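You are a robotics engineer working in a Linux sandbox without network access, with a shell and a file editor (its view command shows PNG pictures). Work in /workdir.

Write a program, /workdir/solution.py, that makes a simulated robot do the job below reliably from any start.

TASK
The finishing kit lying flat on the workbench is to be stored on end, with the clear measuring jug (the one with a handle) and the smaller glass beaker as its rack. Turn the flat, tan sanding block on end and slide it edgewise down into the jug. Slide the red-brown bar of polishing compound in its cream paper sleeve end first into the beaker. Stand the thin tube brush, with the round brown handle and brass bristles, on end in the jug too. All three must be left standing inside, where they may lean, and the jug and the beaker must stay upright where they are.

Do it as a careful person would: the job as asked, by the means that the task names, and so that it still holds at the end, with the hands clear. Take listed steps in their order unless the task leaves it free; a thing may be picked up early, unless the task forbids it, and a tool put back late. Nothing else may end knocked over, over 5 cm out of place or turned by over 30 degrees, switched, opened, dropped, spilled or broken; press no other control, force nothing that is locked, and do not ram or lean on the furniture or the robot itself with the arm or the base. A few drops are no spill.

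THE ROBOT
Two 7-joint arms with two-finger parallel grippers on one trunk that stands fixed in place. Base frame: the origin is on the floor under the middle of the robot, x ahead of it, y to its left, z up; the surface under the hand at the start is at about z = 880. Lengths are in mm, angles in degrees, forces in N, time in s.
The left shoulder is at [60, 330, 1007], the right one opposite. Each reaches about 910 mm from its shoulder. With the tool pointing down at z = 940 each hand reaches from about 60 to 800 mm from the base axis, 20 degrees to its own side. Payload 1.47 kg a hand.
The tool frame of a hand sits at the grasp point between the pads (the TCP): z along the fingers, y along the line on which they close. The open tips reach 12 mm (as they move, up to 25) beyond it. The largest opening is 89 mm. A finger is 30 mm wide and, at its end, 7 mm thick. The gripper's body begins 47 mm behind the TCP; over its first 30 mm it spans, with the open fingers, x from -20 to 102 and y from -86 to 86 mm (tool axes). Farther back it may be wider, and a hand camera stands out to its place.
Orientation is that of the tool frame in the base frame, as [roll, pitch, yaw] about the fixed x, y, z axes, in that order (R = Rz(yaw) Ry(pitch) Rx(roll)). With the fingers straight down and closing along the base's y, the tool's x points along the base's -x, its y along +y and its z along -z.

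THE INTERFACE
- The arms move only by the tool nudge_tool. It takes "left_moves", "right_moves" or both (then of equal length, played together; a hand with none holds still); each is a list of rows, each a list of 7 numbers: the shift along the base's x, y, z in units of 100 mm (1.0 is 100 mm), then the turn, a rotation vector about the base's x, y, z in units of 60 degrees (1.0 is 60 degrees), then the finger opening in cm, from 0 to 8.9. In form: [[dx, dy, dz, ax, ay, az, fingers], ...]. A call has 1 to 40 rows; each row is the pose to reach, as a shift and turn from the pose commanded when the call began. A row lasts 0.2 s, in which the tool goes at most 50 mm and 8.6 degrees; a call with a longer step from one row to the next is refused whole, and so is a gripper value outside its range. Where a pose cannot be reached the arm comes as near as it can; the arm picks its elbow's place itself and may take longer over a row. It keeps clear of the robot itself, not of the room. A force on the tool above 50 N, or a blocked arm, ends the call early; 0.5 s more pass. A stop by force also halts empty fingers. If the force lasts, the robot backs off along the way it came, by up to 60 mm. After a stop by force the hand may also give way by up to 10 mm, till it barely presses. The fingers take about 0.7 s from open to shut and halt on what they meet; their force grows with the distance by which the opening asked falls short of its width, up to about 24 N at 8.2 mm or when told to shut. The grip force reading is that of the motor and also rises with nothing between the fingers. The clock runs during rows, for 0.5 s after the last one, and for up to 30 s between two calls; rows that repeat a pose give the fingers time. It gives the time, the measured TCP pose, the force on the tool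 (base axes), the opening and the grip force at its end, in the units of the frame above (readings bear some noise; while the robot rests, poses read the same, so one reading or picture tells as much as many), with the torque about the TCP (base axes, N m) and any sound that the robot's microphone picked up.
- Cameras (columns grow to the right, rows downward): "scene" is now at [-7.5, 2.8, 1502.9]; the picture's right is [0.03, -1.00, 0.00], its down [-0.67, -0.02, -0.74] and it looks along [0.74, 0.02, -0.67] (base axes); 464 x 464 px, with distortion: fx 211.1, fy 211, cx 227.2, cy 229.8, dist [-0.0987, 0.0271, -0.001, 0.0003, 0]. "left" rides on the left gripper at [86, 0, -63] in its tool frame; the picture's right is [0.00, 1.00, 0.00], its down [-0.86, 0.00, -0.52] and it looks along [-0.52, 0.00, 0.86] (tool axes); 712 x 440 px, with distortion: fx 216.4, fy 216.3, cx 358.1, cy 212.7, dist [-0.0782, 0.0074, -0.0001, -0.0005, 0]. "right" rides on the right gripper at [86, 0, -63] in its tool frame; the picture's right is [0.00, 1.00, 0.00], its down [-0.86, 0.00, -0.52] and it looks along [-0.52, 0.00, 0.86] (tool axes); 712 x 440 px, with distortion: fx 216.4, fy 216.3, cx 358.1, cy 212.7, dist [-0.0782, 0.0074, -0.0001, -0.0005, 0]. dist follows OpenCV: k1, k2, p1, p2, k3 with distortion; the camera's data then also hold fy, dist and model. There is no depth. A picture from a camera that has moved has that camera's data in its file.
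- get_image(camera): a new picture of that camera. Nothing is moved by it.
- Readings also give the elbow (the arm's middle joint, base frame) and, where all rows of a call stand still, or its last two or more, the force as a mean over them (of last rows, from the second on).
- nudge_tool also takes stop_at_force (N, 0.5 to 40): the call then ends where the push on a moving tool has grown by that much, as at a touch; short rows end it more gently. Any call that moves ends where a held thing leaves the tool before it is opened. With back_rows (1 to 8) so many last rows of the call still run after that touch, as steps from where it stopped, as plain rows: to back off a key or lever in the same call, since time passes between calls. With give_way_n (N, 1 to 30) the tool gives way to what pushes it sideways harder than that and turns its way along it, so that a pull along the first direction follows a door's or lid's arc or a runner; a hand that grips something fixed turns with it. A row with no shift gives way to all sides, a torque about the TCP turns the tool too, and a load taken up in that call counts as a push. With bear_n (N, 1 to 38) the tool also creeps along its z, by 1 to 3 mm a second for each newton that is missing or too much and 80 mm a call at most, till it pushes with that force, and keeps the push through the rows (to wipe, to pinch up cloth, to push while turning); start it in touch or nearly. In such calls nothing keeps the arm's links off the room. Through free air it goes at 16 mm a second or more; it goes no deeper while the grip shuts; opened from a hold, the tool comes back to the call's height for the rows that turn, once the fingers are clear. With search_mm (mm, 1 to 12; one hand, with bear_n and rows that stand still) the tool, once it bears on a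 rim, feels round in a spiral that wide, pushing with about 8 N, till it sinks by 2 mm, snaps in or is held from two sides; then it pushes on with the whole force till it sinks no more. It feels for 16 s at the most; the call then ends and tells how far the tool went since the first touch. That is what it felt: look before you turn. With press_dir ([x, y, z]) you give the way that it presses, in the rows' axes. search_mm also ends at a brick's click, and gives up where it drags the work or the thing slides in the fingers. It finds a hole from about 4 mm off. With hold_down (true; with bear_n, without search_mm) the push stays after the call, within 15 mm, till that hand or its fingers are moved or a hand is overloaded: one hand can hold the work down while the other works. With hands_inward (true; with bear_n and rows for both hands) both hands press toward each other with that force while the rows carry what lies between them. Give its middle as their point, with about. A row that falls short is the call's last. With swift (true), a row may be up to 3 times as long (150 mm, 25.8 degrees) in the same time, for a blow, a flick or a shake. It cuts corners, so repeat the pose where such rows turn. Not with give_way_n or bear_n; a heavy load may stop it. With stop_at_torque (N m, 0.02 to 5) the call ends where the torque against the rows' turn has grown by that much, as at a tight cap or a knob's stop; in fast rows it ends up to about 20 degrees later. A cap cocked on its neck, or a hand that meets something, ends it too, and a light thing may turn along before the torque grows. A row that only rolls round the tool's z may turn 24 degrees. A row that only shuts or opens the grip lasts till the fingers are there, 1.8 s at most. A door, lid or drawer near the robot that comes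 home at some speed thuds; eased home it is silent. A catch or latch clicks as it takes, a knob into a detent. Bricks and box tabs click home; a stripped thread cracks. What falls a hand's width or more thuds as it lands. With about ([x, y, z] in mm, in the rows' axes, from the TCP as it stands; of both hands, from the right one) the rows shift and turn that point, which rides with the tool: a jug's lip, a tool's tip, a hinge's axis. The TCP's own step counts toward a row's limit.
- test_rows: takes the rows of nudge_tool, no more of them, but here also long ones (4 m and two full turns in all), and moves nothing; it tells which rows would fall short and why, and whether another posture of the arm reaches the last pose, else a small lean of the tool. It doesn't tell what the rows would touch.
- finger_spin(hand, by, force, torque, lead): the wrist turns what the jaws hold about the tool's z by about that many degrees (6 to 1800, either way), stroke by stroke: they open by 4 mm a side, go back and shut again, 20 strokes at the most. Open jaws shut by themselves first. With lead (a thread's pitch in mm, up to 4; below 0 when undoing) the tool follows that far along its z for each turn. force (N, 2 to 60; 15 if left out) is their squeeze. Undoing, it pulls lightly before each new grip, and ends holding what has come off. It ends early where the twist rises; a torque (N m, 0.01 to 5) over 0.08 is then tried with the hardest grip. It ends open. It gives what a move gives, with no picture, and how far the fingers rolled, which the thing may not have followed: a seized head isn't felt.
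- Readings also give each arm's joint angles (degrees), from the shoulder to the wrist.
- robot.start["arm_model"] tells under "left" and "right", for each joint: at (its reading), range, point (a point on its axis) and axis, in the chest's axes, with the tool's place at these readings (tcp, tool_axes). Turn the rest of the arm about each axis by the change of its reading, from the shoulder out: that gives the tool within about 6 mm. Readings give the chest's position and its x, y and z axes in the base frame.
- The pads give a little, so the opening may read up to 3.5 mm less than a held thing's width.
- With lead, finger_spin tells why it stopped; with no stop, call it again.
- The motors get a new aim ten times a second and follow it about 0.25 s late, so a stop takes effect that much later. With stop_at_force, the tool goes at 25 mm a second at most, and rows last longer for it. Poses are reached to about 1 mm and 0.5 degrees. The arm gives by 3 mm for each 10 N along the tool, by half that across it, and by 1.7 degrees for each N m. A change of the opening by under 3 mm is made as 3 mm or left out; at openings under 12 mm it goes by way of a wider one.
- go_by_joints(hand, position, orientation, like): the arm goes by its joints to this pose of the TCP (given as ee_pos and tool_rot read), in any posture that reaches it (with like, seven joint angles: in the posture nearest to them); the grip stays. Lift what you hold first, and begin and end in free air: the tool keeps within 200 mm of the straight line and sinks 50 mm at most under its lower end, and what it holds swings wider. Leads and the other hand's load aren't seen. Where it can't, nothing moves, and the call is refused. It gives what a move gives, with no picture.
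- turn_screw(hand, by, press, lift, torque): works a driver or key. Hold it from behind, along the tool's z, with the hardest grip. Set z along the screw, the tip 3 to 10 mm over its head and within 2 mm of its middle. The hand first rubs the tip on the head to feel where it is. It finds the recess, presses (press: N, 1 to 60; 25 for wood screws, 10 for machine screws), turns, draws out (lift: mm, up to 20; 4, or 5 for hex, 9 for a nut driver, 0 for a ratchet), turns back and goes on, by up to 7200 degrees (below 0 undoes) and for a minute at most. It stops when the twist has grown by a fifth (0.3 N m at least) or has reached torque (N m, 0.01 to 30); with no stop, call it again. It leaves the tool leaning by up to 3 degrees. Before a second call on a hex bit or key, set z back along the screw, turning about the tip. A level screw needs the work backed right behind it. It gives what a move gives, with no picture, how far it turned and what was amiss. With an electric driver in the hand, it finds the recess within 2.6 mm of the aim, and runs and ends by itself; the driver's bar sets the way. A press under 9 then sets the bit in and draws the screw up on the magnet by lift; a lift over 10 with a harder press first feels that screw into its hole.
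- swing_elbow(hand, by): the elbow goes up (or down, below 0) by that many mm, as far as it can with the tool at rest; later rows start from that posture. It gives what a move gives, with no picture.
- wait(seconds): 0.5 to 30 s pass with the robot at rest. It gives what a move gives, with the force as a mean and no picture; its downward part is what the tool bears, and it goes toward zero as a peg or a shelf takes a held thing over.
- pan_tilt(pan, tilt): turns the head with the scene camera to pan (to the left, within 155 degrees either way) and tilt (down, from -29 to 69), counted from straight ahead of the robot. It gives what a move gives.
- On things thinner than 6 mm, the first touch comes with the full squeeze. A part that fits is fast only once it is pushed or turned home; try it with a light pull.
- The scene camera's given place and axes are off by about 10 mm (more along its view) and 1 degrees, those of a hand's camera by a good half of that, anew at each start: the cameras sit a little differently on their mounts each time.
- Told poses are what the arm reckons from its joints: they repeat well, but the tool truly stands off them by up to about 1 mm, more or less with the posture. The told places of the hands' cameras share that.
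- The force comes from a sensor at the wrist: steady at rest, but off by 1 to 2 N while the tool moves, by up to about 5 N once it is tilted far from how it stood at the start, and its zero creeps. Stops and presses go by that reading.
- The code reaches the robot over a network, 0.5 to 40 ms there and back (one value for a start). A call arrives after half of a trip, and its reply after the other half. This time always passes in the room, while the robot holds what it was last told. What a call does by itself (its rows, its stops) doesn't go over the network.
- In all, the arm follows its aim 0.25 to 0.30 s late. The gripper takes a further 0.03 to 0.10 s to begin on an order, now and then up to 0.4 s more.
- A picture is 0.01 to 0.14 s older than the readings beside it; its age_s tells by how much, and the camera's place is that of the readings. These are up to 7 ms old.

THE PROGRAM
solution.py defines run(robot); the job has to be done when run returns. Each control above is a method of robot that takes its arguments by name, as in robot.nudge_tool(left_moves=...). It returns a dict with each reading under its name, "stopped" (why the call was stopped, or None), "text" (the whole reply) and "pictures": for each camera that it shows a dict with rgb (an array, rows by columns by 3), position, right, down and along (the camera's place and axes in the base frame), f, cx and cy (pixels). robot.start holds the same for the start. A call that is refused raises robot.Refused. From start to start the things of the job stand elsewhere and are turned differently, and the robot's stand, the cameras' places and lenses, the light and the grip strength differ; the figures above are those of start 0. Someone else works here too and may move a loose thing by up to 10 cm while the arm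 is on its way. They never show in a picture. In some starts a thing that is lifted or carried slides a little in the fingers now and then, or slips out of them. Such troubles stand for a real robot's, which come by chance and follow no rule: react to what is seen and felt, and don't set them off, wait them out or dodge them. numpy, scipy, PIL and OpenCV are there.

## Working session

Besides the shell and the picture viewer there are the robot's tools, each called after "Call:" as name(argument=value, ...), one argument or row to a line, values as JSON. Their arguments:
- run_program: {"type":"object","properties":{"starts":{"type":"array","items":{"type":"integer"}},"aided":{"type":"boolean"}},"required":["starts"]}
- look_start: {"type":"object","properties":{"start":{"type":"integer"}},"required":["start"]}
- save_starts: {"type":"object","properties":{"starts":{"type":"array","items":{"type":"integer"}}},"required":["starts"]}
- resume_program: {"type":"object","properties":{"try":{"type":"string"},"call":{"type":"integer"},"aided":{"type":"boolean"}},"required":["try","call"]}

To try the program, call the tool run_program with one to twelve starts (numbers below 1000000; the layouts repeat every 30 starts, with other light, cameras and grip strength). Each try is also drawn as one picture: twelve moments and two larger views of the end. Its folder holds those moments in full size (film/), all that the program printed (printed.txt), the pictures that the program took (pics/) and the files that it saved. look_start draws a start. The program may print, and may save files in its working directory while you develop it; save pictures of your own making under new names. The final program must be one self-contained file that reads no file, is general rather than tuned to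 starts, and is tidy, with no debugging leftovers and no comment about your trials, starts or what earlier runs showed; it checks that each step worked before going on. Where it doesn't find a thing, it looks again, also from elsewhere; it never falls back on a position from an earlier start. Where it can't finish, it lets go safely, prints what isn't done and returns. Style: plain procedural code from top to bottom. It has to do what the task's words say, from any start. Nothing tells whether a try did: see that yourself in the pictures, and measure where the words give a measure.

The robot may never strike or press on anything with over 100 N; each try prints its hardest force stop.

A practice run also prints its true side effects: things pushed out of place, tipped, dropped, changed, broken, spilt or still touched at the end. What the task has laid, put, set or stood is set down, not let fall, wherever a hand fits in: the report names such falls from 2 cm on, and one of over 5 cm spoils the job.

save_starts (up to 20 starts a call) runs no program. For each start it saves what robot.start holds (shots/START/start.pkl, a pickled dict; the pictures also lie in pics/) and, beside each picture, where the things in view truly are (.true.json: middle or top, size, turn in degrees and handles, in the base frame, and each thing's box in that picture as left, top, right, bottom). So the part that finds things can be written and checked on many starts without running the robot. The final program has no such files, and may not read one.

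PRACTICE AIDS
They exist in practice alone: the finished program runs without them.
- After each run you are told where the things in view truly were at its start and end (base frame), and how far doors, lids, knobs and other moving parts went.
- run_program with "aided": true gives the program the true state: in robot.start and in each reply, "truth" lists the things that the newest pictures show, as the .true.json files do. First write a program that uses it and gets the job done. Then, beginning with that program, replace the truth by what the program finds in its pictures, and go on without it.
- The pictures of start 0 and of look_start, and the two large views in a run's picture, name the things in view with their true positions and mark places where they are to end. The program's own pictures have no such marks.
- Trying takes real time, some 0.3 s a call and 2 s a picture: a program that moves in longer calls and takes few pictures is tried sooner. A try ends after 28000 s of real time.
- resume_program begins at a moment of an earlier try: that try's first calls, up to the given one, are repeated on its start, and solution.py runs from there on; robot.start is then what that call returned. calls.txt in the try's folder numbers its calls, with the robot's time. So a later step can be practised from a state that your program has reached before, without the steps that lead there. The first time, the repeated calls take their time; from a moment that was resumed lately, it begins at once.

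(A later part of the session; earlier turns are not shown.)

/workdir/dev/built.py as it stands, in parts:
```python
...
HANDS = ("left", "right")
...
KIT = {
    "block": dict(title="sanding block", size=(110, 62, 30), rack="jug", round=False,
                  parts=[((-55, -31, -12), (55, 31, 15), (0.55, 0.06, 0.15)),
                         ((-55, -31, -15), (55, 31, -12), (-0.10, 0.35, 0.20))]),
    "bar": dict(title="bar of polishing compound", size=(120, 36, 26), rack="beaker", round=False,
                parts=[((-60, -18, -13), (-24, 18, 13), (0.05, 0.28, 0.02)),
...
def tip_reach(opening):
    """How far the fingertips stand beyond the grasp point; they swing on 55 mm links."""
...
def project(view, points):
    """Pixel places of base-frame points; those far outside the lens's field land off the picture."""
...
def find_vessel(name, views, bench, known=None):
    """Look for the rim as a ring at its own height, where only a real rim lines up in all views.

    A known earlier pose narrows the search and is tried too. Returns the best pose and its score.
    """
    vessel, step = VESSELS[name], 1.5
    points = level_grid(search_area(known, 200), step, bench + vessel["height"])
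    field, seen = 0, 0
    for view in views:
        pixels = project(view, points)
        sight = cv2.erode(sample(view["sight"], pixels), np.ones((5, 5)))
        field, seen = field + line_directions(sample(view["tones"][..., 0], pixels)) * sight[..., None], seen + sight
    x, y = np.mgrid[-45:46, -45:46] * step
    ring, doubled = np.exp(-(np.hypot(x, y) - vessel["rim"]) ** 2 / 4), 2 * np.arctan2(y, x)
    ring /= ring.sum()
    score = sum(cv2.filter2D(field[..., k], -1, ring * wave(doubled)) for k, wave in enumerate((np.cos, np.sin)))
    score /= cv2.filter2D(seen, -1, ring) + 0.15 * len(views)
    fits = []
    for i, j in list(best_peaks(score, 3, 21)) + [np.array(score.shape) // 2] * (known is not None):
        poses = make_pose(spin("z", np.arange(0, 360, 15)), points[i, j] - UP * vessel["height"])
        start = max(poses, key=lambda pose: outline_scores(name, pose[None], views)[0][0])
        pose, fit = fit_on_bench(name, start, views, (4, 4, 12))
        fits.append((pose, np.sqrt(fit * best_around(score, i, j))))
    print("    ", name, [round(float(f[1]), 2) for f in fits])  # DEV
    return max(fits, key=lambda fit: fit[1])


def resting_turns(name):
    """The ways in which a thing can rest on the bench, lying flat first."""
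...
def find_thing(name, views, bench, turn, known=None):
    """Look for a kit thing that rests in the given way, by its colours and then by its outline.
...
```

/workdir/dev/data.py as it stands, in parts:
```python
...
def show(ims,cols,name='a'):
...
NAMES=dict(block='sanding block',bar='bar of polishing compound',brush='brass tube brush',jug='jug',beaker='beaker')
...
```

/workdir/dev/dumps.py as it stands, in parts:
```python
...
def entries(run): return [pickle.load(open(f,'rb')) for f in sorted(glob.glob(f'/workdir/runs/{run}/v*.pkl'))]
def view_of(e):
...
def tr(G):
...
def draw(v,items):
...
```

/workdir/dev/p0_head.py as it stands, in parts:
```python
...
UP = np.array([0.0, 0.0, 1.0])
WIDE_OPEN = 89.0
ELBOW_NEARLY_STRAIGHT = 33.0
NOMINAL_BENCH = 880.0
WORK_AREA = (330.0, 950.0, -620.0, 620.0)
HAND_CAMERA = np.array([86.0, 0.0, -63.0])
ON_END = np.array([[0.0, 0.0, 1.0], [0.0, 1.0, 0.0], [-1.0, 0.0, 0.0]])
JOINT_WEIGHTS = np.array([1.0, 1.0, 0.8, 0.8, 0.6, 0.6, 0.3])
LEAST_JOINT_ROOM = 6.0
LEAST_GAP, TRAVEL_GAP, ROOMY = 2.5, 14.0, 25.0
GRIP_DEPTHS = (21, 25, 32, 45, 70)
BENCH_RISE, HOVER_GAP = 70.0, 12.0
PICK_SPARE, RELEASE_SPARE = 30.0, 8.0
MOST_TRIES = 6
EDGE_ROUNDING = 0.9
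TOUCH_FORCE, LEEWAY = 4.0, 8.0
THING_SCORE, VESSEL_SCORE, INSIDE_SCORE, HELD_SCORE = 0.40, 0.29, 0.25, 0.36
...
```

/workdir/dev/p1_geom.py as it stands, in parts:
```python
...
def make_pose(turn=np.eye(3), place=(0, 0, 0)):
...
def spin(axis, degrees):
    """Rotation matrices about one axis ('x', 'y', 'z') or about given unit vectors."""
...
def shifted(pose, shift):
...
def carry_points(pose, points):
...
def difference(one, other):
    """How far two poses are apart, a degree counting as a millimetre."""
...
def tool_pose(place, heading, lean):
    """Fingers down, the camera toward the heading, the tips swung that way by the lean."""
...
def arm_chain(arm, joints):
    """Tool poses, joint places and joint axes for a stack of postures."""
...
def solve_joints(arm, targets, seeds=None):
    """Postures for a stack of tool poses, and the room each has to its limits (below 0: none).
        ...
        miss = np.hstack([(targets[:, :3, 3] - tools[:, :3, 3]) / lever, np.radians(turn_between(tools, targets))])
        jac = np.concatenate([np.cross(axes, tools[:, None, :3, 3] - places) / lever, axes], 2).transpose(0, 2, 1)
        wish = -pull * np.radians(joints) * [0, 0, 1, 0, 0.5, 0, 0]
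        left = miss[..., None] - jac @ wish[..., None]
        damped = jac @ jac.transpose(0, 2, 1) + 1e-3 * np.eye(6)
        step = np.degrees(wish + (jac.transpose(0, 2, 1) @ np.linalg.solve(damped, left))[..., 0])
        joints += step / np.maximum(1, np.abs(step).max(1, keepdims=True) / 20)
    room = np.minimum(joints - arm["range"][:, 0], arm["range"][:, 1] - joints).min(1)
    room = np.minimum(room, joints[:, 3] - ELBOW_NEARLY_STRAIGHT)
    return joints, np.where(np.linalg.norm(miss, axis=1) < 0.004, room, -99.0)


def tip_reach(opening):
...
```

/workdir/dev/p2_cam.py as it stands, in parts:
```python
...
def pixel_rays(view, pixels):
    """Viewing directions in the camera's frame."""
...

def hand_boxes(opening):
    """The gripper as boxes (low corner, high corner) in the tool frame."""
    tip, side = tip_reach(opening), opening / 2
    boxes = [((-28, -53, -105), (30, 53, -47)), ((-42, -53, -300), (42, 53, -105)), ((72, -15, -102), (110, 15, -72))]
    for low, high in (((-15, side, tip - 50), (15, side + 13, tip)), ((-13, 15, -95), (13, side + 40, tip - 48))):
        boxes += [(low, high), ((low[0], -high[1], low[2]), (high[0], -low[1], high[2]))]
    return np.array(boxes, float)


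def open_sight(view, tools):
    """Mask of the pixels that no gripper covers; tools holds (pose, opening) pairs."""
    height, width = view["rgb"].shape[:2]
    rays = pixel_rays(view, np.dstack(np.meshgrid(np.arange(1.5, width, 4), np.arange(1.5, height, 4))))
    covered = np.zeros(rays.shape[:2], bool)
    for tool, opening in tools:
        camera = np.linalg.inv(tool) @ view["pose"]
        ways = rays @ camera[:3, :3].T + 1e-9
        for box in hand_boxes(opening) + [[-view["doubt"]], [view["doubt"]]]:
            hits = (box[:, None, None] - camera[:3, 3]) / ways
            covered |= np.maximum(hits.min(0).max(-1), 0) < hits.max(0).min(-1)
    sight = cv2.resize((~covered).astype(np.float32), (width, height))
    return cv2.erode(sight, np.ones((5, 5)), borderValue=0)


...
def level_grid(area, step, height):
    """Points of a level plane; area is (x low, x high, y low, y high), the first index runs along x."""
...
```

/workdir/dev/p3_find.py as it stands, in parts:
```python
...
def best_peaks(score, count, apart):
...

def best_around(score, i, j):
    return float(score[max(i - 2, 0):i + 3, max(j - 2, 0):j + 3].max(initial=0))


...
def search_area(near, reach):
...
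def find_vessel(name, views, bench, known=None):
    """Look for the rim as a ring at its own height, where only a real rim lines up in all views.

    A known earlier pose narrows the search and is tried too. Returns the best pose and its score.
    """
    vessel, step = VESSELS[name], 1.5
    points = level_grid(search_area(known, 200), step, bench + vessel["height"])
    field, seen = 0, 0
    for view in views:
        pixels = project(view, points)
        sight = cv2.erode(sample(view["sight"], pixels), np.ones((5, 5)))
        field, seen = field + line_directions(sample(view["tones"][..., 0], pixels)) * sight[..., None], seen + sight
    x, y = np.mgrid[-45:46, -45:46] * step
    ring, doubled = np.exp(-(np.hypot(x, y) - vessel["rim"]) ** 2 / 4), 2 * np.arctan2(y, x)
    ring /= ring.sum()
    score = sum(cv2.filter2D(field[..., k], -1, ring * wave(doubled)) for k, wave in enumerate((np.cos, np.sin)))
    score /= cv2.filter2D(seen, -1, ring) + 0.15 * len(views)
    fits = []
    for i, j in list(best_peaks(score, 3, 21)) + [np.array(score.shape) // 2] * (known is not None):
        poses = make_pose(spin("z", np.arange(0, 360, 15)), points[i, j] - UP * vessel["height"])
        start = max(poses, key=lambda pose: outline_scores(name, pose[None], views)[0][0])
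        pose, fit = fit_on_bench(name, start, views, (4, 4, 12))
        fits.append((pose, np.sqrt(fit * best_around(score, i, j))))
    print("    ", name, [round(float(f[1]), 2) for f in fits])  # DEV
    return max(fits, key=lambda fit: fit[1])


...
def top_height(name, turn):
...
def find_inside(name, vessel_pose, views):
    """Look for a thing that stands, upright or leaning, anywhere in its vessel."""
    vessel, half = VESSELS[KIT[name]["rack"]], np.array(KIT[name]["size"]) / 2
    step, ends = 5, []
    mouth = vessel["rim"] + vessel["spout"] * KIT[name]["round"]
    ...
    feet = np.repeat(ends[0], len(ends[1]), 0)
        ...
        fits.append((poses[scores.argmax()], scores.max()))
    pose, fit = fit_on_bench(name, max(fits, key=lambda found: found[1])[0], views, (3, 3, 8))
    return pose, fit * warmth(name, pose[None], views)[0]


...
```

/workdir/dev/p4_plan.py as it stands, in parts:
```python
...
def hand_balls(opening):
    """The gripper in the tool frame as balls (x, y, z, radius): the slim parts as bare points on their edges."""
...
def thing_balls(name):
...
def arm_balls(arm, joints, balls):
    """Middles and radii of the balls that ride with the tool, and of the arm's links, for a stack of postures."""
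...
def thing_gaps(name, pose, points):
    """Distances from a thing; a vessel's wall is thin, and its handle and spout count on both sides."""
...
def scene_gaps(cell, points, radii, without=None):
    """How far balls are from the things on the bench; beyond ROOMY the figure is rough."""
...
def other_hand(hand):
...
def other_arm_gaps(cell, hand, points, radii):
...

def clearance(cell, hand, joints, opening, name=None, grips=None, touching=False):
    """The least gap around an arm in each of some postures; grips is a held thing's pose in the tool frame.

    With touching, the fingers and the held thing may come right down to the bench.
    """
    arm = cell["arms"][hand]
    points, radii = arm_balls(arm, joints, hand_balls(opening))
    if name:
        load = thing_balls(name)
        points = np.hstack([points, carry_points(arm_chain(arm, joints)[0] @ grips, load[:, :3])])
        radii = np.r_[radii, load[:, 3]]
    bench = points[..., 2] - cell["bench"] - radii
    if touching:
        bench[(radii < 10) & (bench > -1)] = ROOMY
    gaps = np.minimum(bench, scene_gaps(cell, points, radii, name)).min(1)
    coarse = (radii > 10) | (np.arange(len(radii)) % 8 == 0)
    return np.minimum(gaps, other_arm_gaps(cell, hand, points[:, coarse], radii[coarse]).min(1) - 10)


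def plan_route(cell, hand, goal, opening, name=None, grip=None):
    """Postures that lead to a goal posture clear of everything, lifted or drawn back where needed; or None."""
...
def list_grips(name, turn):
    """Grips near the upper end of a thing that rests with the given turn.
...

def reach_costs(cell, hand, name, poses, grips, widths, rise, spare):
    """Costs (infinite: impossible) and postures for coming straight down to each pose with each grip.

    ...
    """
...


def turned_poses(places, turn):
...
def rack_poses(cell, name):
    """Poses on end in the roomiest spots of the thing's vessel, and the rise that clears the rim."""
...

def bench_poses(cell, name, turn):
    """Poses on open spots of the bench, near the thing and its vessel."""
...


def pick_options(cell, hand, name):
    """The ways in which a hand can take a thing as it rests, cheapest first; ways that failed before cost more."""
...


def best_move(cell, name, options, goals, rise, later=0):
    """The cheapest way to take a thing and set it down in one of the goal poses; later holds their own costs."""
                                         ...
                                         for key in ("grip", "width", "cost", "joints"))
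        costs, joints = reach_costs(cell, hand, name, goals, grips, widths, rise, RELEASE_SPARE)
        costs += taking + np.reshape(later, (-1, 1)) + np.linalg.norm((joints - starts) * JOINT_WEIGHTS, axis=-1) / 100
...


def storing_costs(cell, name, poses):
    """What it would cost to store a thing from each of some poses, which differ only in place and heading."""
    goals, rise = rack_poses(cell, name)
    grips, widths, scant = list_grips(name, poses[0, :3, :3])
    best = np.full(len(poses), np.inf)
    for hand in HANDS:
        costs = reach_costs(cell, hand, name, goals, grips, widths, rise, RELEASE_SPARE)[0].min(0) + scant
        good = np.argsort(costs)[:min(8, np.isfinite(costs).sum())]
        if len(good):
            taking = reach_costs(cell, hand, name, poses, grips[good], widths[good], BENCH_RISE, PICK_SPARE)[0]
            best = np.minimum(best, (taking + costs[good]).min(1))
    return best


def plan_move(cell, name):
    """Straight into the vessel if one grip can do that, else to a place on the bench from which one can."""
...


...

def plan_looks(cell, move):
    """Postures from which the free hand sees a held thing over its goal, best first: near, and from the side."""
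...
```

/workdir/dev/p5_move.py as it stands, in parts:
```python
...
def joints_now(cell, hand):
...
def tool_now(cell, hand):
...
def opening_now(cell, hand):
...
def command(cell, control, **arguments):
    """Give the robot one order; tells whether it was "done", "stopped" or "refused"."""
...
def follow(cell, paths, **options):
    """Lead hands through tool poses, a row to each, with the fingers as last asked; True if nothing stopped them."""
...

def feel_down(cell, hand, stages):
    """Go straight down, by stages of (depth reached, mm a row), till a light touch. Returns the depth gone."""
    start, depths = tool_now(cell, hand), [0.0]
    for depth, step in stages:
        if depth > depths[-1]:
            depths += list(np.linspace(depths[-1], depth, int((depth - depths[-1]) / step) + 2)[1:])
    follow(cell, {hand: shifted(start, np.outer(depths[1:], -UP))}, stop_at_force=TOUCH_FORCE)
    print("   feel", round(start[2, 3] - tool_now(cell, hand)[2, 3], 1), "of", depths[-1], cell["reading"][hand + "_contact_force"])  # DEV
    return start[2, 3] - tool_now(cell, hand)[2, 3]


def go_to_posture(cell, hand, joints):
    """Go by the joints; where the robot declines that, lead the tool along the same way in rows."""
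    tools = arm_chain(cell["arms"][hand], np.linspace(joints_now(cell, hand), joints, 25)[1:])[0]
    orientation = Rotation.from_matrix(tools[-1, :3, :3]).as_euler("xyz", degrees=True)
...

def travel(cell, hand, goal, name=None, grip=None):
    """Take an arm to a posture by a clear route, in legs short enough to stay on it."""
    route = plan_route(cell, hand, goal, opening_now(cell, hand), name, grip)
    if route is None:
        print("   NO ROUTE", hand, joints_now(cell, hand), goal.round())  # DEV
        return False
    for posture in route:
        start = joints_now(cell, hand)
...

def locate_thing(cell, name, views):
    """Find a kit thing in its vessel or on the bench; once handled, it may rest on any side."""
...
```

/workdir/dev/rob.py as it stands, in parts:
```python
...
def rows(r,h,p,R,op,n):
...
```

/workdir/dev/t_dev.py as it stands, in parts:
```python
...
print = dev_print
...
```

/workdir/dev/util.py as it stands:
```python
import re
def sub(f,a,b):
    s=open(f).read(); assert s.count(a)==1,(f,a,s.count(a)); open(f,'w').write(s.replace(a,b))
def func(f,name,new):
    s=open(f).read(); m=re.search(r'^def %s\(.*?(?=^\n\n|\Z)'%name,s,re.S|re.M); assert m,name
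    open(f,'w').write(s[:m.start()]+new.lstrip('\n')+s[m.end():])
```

```bash
cd /workdir/dev; python - <<'E'
from util import *
func('p2_cam.py','hand_boxes','''
def hand_boxes(opening):
    """The gripper as boxes (low corner, high corner) in the tool frame; the wrist and the camera come last."""
    tip, side = tip_reach(opening), opening / 2
    boxes = [((-28, -53, -105), (30, 53, -47))]
    for low, high in (((-15, side, tip - 50), (15, side + 13, tip)), ((-13, 15, -95), (13, side + 40, tip - 48))):
        boxes += [(low, high), ((low[0], -high[1], low[2]), (high[0], -low[1], high[2]))]
    return np.array(boxes + [((-42, -53, -300), (42, 53, -105)), ((72, -15, -102), (110, 15, -72))], float)


def meet_boxes(eyes, ways, tool, boxes):
    """Which lines of sight meet any of some boxes that ride with a tool."""
    eyes, ways, met = (eyes - tool[:3, 3]) @ tool[:3, :3], ways @ tool[:3, :3] + 1e-9, False
    for box in boxes:
        hits = np.array([(corner - eyes) / ways for corner in box])
        met = met | (np.maximum(hits.min(0).max(-1), 0) < hits.max(0).min(-1))
    return met
''')
func('p2_cam.py','open_sight','''
def open_sight(view, tools):
    """Mask of the pixels that no gripper covers; tools holds the pose and the opening of each hand."""
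    height, width = view["rgb"].shape[:2]
    rays = pixel_rays(view, np.dstack(np.meshgrid(np.arange(1.5, width, 4), np.arange(1.5, height, 4))))
    covered = False
    for hand, (tool, opening) in zip(HANDS, tools):
        boxes = hand_boxes(opening)[:-2 if hand == view["hand"] else None] + [[-view["doubt"]], [view["doubt"]]]
        covered = covered | meet_boxes(view["pose"][:3, 3], rays @ view["pose"][:3, :3].T, tool, boxes)
    sight = cv2.resize((~covered).astype(np.float32), (width, height))
    return cv2.erode(sight, np.ones((5, 5)), borderValue=0)
''')
sub('p3_find.py','''    A known earlier pose narrows the search and is tried too. Returns the best pose and its score.
    """
    step, headings''','''    A known earlier pose narrows the search and is tried too. Returns the likely poses with their scores.
    """
    step, headings''')
sub('p3_find.py','''    print("    ", name, [round(float(f[1]), 2) for f in fits])  # DEV
    return max(fits, key=lambda fit: fit[1])


def warmth''','''    return fits


def warmth''')
E
cat > tabs.py <<'E'
from dumps import *
import built; built.print=lambda *a:None
for run in sys.argv[1:]:
    E=[e for e in entries(run) if e['tag']=='resurvey']; G=[]
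    for e in E:
        if not G or e['time']-G[-1][-1]['time']>6 or len(G[-1])==8: G.append([])
        G[-1].append(e)
    for g in G[:1]+G[-1:]:
        V=[view_of(e) for e in g]; T=tr(g); out=[]; P=g[0]['poses']
        for n in KIT:
            F=[(p,s,k) for k,turn in enumerate(resting_turns(n)) for p,s in find_thing(n,V,g[0]['bench'],turn)]
            c=T.get(NAMES[n],{}).get('centre',[0,0,0])
            tru=[s for p,s,k in F if np.hypot(*(p[:2,3]-c[:2]))<15]
            F=[f for f in F if np.hypot(*(f[0][:2,3]-c[:2]))>60]
            p,s,k=max(F,key=lambda f:f[1])
            near=min(T.values(),key=lambda t:np.hypot(*(p[:2,3]-t.get('centre',t.get('top'))[:2])))
            out.append('%s z%d true %.2f false %.2f t%d %s'%(n[:3],c[2],max(tru+[0]),s,k,near['name'][:10]))
        print(run[9:],' | '.join(out),flush=True)
E
python tabs.py 007_start{60,64,71,72} > /tmp/o1 & python tabs.py 007_start{73,78,88,89} > /tmp/o2; wait; cat /tmp/o1 /tmp/o2
```

```text
60 blo z939 true 0.53 false 0.32 t0 bristles o | bar z893 true 0.64 false 0.39 t3 clamp leve | bru z887 true 0.57 false 0.35 t0 threaded p
60 blo z939 true 0.50 false 0.32 t0 brass tube | bar z944 true 0.00 false 0.38 t3 clamp leve | bru z972 true 0.00 false 0.31 t0 measuring 
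64 blo z939 true 0.53 false 0.42 t0 steel part | bar z893 true 0.57 false 0.39 t3 clamp leve | bru z887 true 0.52 false 0.31 t0 brass tube
64 blo z939 true 0.47 false 0.42 t0 hand pump | bar z944 true 0.55 false 0.39 t3 clamp leve | bru z972 true 0.00 false 0.30 t0 bristles o
71 blo z939 true 0.53 false 0.33 t0 bar of pol | bar z893 true 0.67 false 0.42 t3 gauge need | bru z887 true 0.51 false 0.35 t0 brass tube
71 blo z939 true 0.49 false 0.34 t0 steel part | bar z944 true 0.00 false 0.54 t0 bar of pol | bru z970 true 0.00 false 0.30 t0 lab beaker
72 blo z895 true 0.65 false 0.35 t2 clamp leve | bar z893 true 0.59 false 0.42 t3 clamp leve | bru z887 true 0.56 false 0.36 t0 threaded p
72 blo z939 true 0.51 false 0.35 t2 clamp leve | bar z893 true 0.64 false 0.42 t3 clamp leve | bru z972 true 0.00 false 0.30 t0 bristles oTraceback (most recent call last):
  File "/workdir/dev/tabs.py", line 1, in <module>
    from dumps import *
  File "/workdir/dev/dumps.py", line 1, in <module>
    from data import *
  File "/workdir/dev/data.py", line 7, in <module>
    np.set_printoptions(precision=1,suppress=True,linewidth=200)
    ^^
NameError: name 'np' is not defined
```

```bash
cd /workdir/dev; sed -i 's#^open(./workdir/dev/built.py.,.w.).write(src)#import os\nif not os.path.exists("/workdir/dev/built.py") or open("/workdir/dev/built.py").read()!=src: open("/workdir/dev/built.py","w").write(src)#' data.py; cat > a.py <<'E'
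from dumps import *
g=[e for e in entries('007_start71') if e['tag']=='resurvey']; G=[]
for e in g:
    if not G or e['time']-G[-1][-1]['time']>6 or len(G[-1])==8: G.append([])
    G[-1].append(e)
print([len(x) for x in G]); g=G[-1]
V=[view_of(e) for e in g]
p,s=max(find_thing('bar',V,880,np.eye(3)),key=lambda f:f[1]); print(p[:3,3],s,tr(g)[NAMES['bar']]['centre'])
ims=[]
for v in V:
    im=draw(v,[('bar',p,(0,255,0))]); im[v['sight']<.5]//=2
    c=project(v,p[:3,3][None])[0].astype(int); w=70; x=np.clip(c[0]-w,0,712-2*w); y=np.clip(c[1]-w,0,440-2*w)
    ims.append(im[y:y+2*w,x:x+2*w])
show(ims,8)
E
python a.py; python tabs.py 007_start{73,78,88,89}
```

```text
[8, 8, 2, 8, 8, 2, 8, 8, 2, 8, 8, 2, 8, 8, 2, 8, 8, 2, 8, 8, 2, 8, 8, 2]
[430.   -9.4 893. ] 0.5383997058267189 [465.0, 74.0, 944.0]
73 blo z939 true 0.52 false 0.38 t2 clamp leve | bar z893 true 0.64 false 0.36 t0 bar of pol | bru z887 true 0.56 false 0.36 t0 brass tube
73 blo z939 true 0.48 false 0.38 t2 clamp leve | bar z944 true 0.49 false 0.34 t3 clamp leve | bru z972 true 0.00 false 0.28 t0 bristles o
78 blo z939 true 0.54 false 0.41 t0 hand pump | bar z893 true 0.65 false 0.37 t3 brass tube | bru z887 true 0.56 false 0.40 t0 brass tube
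78 blo z939 true 0.55 false 0.46 t0 hand pump | bar z944 true 0.54 false 0.42 t0 brass tube | bru z972 true 0.00 false 0.29 t0 vent butto
88 blo z911 true 0.61 false 0.47 t0 steel part | bar z893 true 0.63 false 0.38 t2 bar of pol | bru z887 true 0.53 false 0.32 t0 threaded p
88 blo z939 true 0.49 false 0.47 t0 hand pump | bar z944 true 0.53 false 0.36 t3 gauge need | bru z972 true 0.00 false 0.31 t0 wire baske
89 blo z902 true 0.55 false 0.39 t0 steel part | bar z893 true 0.61 false 0.39 t3 clamp leve | bru z887 true 0.00 false 0.30 t0 bar of pol
89 blo z902 true 0.49 false 0.47 t2 gauge need | bar z944 true 0.00 false 0.45 t3 clamp leve | bru z887 true 0.00 false 0.31 t0 beaker
```

View /workdir/dev/v/a.png

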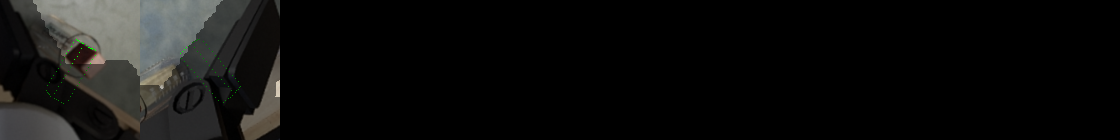

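```bash
cd /workdir/dev; python - <<'E'
from util import *
sub('p0_head.py','PICK_SPARE, RELEASE_SPARE = 30.0, 8.0\n','PICK_SPARE, TIGHT_SPARE, RELEASE_SPARE = 30.0, 11.0, 8.0\n')
sub('p0_head.py','LEAST_JOINT_ROOM = 6.0\n','LEAST_JOINT_ROOM, JOINT_LEG = 6.0, 15.0\n')
sub('p1_geom.py','''    room = np.minimum(room, joints[:, 3] - ELBOW_NEARLY_STRAIGHT)
''','''    room = np.minimum(room, joints[:, 3] - ELBOW_NEARLY_STRAIGHT)
    if seeds is None:
        room = np.minimum(room, ELBOW_FAR_OUT - np.abs(joints[:, 2]))
''')
sub('p0_head.py','ELBOW_NEARLY_STRAIGHT = 33.0\n','ELBOW_NEARLY_STRAIGHT, ELBOW_FAR_OUT = 33.0, 65.0\n')

# finding
sub('p3_find.py','''def best_around(''','''def best_fit(fits):
    return max(fits, key=lambda fit: fit[1], default=(None, 0.0))


def best_around(''')
sub('p3_find.py','''    A known earlier pose narrows the search and is tried too. Returns the best pose and its score.
''','''    A known earlier pose narrows the search and is preferred. Returns the best pose and its score.
''')
sub('p3_find.py','search_area(known, 200), step, bench + vessel','search_area(known, 180), step, bench + vessel')
sub('p3_find.py','''    fits = []
    for i, j in list(best_peaks(score, 3, 21)) + [np.array(score.shape) // 2] * (known is not None):
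''','''    peaks, fits = list(best_peaks(score, 3, 21)), []
    if known is not None:
        near = np.linalg.norm(points[..., :2] - known[:2, 3], axis=-1) < 120
        peaks = list(best_peaks(score * near, 2, 21)) + [np.array(score.shape) // 2]
    for i, j in peaks:
''')
sub('p3_find.py','''    print("    ", name, [round(float(f[1]), 2) for f in fits])  # DEV
    return max(fits, key=lambda fit: fit[1])
''','''    print("    ", name, [round(float(f[1]), 2) for f in fits])  # DEV
    if known is not None and fits[-1][1] > 0.75 * best_fit(fits)[1]:
        return fits[-1]
    return best_fit(fits)
''')
sub('p3_find.py','max(fits, key=lambda found: found[1])[0], views, (3, 3, 8))','best_fit(fits)[0], views, (3, 3, 8))')

# planning
func('p4_plan.py','clearance','''
def clearance(cell, hand, joints, opening, name=None, grips=None, touching=False):
    """The least gap around an arm in each of some postures, the named thing being no obstacle.

    grips is that thing's pose in the tool frame, if it is held. With touching, the fingers and
    the held thing may come right down to the bench.
    """
    arm = cell["arms"][hand]
    points, radii = arm_balls(arm, joints, hand_balls(opening))
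    if grips is not None:
        load = thing_balls(name)
        points = np.hstack([points, carry_points(arm_chain(arm, joints)[0] @ grips, load[:, :3])])
        radii = np.r_[radii, load[:, 3]]
    bench = points[..., 2] - cell["bench"] - radii
    if touching:
        bench[(radii < 10) & (bench > -1)] = ROOMY
    gaps = np.minimum(bench, scene_gaps(cell, points, radii, name)).min(1)
    coarse = (radii > 10) | (np.arange(len(radii)) % 8 == 0)
    return np.minimum(gaps, other_arm_gaps(cell, hand, points[:, coarse], radii[coarse]).min(1) - 10)
''')
func('p4_plan.py','reach_costs','''
def reach_costs(cell, hand, name, poses, grips, widths, rise, spare, loaded):
    """Costs (infinite: impossible) and postures for coming straight down to each pose with each grip.

    The fingers stand open by spare mm more than the grip's width. A hand or a wrist on the
    other arm's side costs more: it hides the work from that arm's camera.
    """
    arm, side = cell["arms"][hand], 1 if hand == "left" else -1
    tools = (poses[:, None] @ np.linalg.inv(grips)).reshape(-1, 4, 4)
    which = np.tile(np.arange(len(grips)), len(poses))
    costs, above = np.full(len(tools), np.inf), np.zeros((len(tools), 7))
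    for width in np.unique(widths):
        alive = np.flatnonzero(widths[which] == width)
        joints, rooms, gaps = None, np.full(len(alive), np.inf), np.full(len(alive), np.inf)
        for height in (rise, 0, 12, rise / 3, rise * 2 / 3):
            if len(alive) == 0:
                break
            joints, room = solve_joints(arm, shifted(tools[alive], UP * height), joints)
            if height == rise:
                above[alive] = joints
            good = room > LEAST_JOINT_ROOM
            load = grips[which[alive[good]]] if loaded else None
            gap = clearance(cell, hand, joints[good], min(width + spare, WIDE_OPEN), name, load, touching=True)
            rooms[good], gaps[good] = np.minimum(rooms[good], room[good]), np.minimum(gaps[good], gap)
            good &= gaps > LEAST_GAP
            alive, joints, rooms, gaps = alive[good], joints[good], rooms[good], gaps[good]
        across = np.maximum(0, -side * tools[alive, 1, 3]) / 200 + 1.5 * np.maximum(0, side * tools[alive, 1, 2])
        costs[alive] = 2 * np.maximum(0, 1 - rooms / 30) ** 2 + 4 * np.maximum(0, 1 - gaps / ROOMY) ** 3 + across
    return costs.reshape(len(poses), -1), above.reshape(len(poses), -1, 7)
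''')
func('p4_plan.py','bench_poses','''
def free_room(cell, name, spots):
    """How far spots on the bench are from everything but the named thing, up to 130 mm."""
    spots = spots * (1, 1, 0) + UP * (cell["bench"] + 10)
    gaps = [thing_gaps(other, pose, spots) for other, pose in cell["poses"].items() if other != name]
    return np.minimum(np.min(gaps + [scene_gaps(cell, spots, 0, name)], 0), 130)


def bench_poses(cell, name, turn):
    """Poses on open spots of the bench, near the thing and its vessel."""
    spots = level_grid((cell["front"] + 60, 720, -400, 400), 10, cell["bench"] + top_height(name, turn) / 2)
    spots, chosen = spots.reshape(-1, 3), []
    ways = sum(np.linalg.norm(spots - cell["poses"][other][:3, 3], axis=1) for other in (name, KIT[name]["rack"]))
    merit = free_room(cell, name, spots) - ways / 8
    for _ in range(8):
        chosen.append(spots[merit.argmax()])
        merit[np.linalg.norm(spots - chosen[-1], axis=1) < 70] -= 1000
    return turned_poses(chosen, turn)
''')
func('p4_plan.py','pick_options','''
def pick_options(cell, hand, name, spare):
    """The ways in which a hand can take a thing as it rests, cheapest first; ways that failed before cost more."""
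    options, pose = [], cell["poses"][name]
    either_end = name == "block" and abs(pose[2, 0]) < 0.5
    for pose in [pose, pose @ make_pose(spin("z", 180))][:1 + either_end]:
        grips, widths, scant = list_grips(name, pose[:3, :3])
        costs, joints = reach_costs(cell, hand, name, pose[None], grips, widths, BENCH_RISE, spare, loaded=False)
        costs = costs[0] + scant + sum(0.6 * (difference(grips, grip) < 15) for grip in cell["failed"][name])
        options += [dict(hand=hand, pose=pose, grip=grips[k], width=widths[k], spare=spare, cost=costs[k],
                         joints=joints[0, k]) for k in np.flatnonzero(np.isfinite(costs))]
    return sorted(options, key=lambda option: option["cost"])
''')
sub('p4_plan.py','costs, joints = reach_costs(cell, hand, name, goals, grips, widths, rise, RELEASE_SPARE)','costs, joints = reach_costs(cell, hand, name, goals, grips, widths, rise, RELEASE_SPARE, loaded=True)')
func('p4_plan.py','storing_costs','''
def storing_costs(cell, name, poses):
    """What it would cost to store a thing from each of some poses, which differ only in place and heading."""
    goals, rise = rack_poses(cell, name)
    grips, widths, scant = list_grips(name, poses[0, :3, :3])
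    best = np.full(len(poses), np.inf)
    for hand in HANDS:
        costs = reach_costs(cell, hand, name, goals, grips, widths, rise, RELEASE_SPARE, loaded=True)[0].min(0) + scant
        good = np.argsort(costs)[:min(8, np.isfinite(costs).sum())]
        if len(good):
            taking = reach_costs(cell, hand, name, poses, grips[good], widths[good], BENCH_RISE, PICK_SPARE, False)[0]
            best = np.minimum(best, (taking + costs[good]).min(1))
    return best
''')
func('p4_plan.py','plan_move','''
def plan_with(cell, name, options):
    """Straight into the vessel if one of each hand's options can do that, else to a place on the bench first."""
    move = best_move(cell, name, sum(options, []), *rack_poses(cell, name))
    if move:
        return dict(move, stores=True)
    for turn in [ON_END, np.eye(3)][KIT[name]["round"]:]:
        goals = bench_poses(cell, name, turn)
        later = storing_costs(cell, name, goals)
        if turn is not ON_END:
            later = np.minimum(later, 20)
        later -= free_room(cell, name, goals[:, :3, 3]) / 40
        good = np.argsort(later)[:100]
        move = best_move(cell, name, options[0][:30] + options[1][:30], goals[good], BENCH_RISE, later[good])
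        if move:
            return dict(move, stores=False)
    return None


def plan_move(cell, name):
    """A thing's next move. Short of room, the fingers open less; at the last they may graze other loose kit."""
    firm = {other: pose for other, pose in cell["poses"].items()
            if other == name or other in VESSELS or cell["states"][other] == "stored"}
    for scene, spare in ((cell, PICK_SPARE), (cell, TIGHT_SPARE), (dict(cell, poses=firm), TIGHT_SPARE)):
        move = plan_with(cell, name, [pick_options(scene, hand, name, spare) for hand in HANDS])
        if move:
            return move
    return None
''')
func('p4_plan.py','plan_looks','''
def plan_looks(cell, name, move):
    """Postures from which the free hand sees a held thing over its goal, best first: near, and from the side."""
    hand, watcher = move["hand"], other_hand(move["hand"])
    tool = tool_now(cell, hand)
    lowered = solve_joints(cell["arms"][hand], shifted(tool, -UP * move["rise"])[None], joints_now(cell, hand))[0][0]
    later = dict(cell, reading={**cell["reading"], hand + "_joint angles": lowered})
    bearing, down, distance = np.transpose(list(itertools.product(range(0, 360, 15), (15, 30, 45), (230, 290, 360, 430))))
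    sight = (spin("z", bearing) @ spin("y", down))[..., 0]
    eyes = (tool @ move["grip"])[:3, 3] - UP * 25 - sight * distance[:, None]
    tools = tool_pose(eyes, bearing, 105 - down) @ make_pose(place=-HAND_CAMERA)
    joints, room = solve_joints(cell["arms"][watcher], tools)
    ways = carry_points(tool @ move["grip"], thing_balls(name)[:, :3]) - eyes[:, None]
    shown = 1 - meet_boxes(eyes[:, None], ways, tool, hand_boxes(move["width"]) + [[-5], [5]]).mean(1)
    line = eyes[:, None] + sight[:, None] * (distance[:, None, None] - 90) * np.linspace(0, 1, 12)[:, None]
    free = np.minimum(other_arm_gaps(cell, watcher, line, 0), scene_gaps(cell, line, 0, name)).min(1)
    gaps = np.minimum(*(clearance(state, watcher, joints, WIDE_OPEN) for state in (cell, later)))
    costs = (3 * (1 - shown) - 1.5 * np.abs(sight @ tool[:3, 1]) + distance / 200 + np.abs(down - 35) / 40
             + np.maximum(0, 1 - free / 20) + np.maximum(0, 1 - room / 30) + np.maximum(0, 1 - gaps / 60)
             + np.linalg.norm((joints - joints_now(cell, watcher)) * JOINT_WEIGHTS, axis=1) / 200)
    costs[(room < LEAST_JOINT_ROOM) | (gaps < ROOMY) | (shown < 0.3)] = np.inf
    postures = []
    while np.isfinite(costs.min()) and len(postures) < 6:
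        postures.append(joints[costs.argmin()])
        print("   look", *(round(float(v[costs.argmin()]), 1) for v in (shown, np.abs(sight @ tool[:3, 1]), distance, down))) if len(postures) == 1 else 0  # DEV
        costs[np.linalg.norm(eyes - eyes[costs.argmin()], axis=1) < 110] = np.inf
    return postures
''')

# moving
func('p5_move.py','feel_down','''
def feel_down(cell, hand, stages):
    """Go straight down, by stages of (depth reached, mm a row), till a light touch.

    Returns the depth gone, and whether something stopped the hand.
    """
    start, depths = tool_now(cell, hand), [0.0]
    for depth, step in stages:
        if depth > depths[-1]:
            depths += list(np.linspace(depths[-1], depth, int((depth - depths[-1]) / step) + 2)[1:])
    touched = not follow(cell, {hand: shifted(start, np.outer(depths[1:], -UP))}, stop_at_force=TOUCH_FORCE)
    print("   feel", round(start[2, 3] - tool_now(cell, hand)[2, 3], 1), "of", depths[-1], touched)  # DEV
    return start[2, 3] - tool_now(cell, hand)[2, 3], touched
''')
func('p5_move.py','go_to_posture','''
def go_to_posture(cell, hand, goal):
    """Go by the joints, in legs short enough to keep to the way; a leg that the robot declines is made in rows."""
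    start = joints_now(cell, hand)
    count = int(np.abs((goal - start) * JOINT_WEIGHTS).max() / JOINT_LEG) + 1
    for joints in np.linspace(start, goal, count + 1)[1:]:
        tools = arm_chain(cell["arms"][hand], np.linspace(joints_now(cell, hand), joints, 15)[1:])[0]
        orientation = Rotation.from_matrix(tools[-1, :3, :3]).as_euler("xyz", degrees=True)
        outcome = command(cell, "go_by_joints", hand=hand, position=tools[-1, :3, 3].tolist(),
                          orientation=orientation.tolist(), like=joints.tolist())
        arrived = follow(cell, {hand: tools}) if outcome == "refused" else outcome == "done"
        if difference(tool_now(cell, hand), tools[-1]) > 4: print("   SHORT", hand, difference(tool_now(cell, hand), tools[-1]).round())  # DEV
        if np.abs(joints_now(cell, hand) - joints).max() > 20: print("   POSTURE OFF", hand, (joints_now(cell, hand) - joints).round(), joints.round())  # DEV
        if not arrived or difference(tool_now(cell, hand), tools[-1]) > 12:
            return False
    return True
''')
func('p5_move.py','travel','''
def travel(cell, hand, goal, name=None, grip=None):
    """Take an arm to a posture by a clear route; True if it got there."""
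    route = plan_route(cell, hand, goal, opening_now(cell, hand), name, grip)
    if route is None: print("   NO ROUTE", hand, joints_now(cell, hand), goal.round())  # DEV
    return route is not None and all(go_to_posture(cell, hand, posture) for posture in route)
''')
func('p5_move.py','locate_thing','''
def on_open_bench(cell, pose):
    """Whether a place lies outside the vessels and off whatever stood on the bench from the start."""
    place = np.r_[pose[:2, 3], cell["bench"] + 10]
    if any(np.linalg.norm(place - cell["poses"][name][:3, 3]) < VESSELS[name]["rim"]
           for name in VESSELS if name in cell["poses"]):
        return False
    return "clutter" not in cell or scene_gaps(dict(cell, poses={}), place[None], 0)[0] > 0


def locate_thing(cell, name, views):
    """Find a kit thing in its vessel or on the bench; once handled, it may rest on any side.

    A thing that was felt to stand on its vessel's floor needs to show less clearly there.
    """
    handled, stored = name in cell["handled"], cell["states"][name] == "stored"
    inside, inside_score = find_inside(name, cell["poses"][KIT[name]["rack"]], views) if handled else (None, 0)
    fits = []
    if not stored or inside_score < 1.4 * INSIDE_SCORE:
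        for turn in resting_turns(name)[:None if handled else 1]:
            fits += find_thing(name, views, cell["bench"], turn)
    pose, score = best_fit(fit for fit in fits if on_open_bench(cell, fit[0]))
    print("     %s inside %.2f bench" % (name, inside_score), sorted((round(float(f[1]), 2) for f in fits if on_open_bench(cell, f[0])), reverse=True)[:3])  # DEV
    if score > max(THING_SCORE, inside_score):
        cell["states"][name], cell["poses"][name] = "loose", pose
    elif inside_score > INSIDE_SCORE:
        cell["states"][name], cell["poses"][name] = "stored", inside
    elif not stored or inside_score < INSIDE_SCORE / 3:
        cell["states"][name] = "missing"
''')
E
```

```text
(no output)
```

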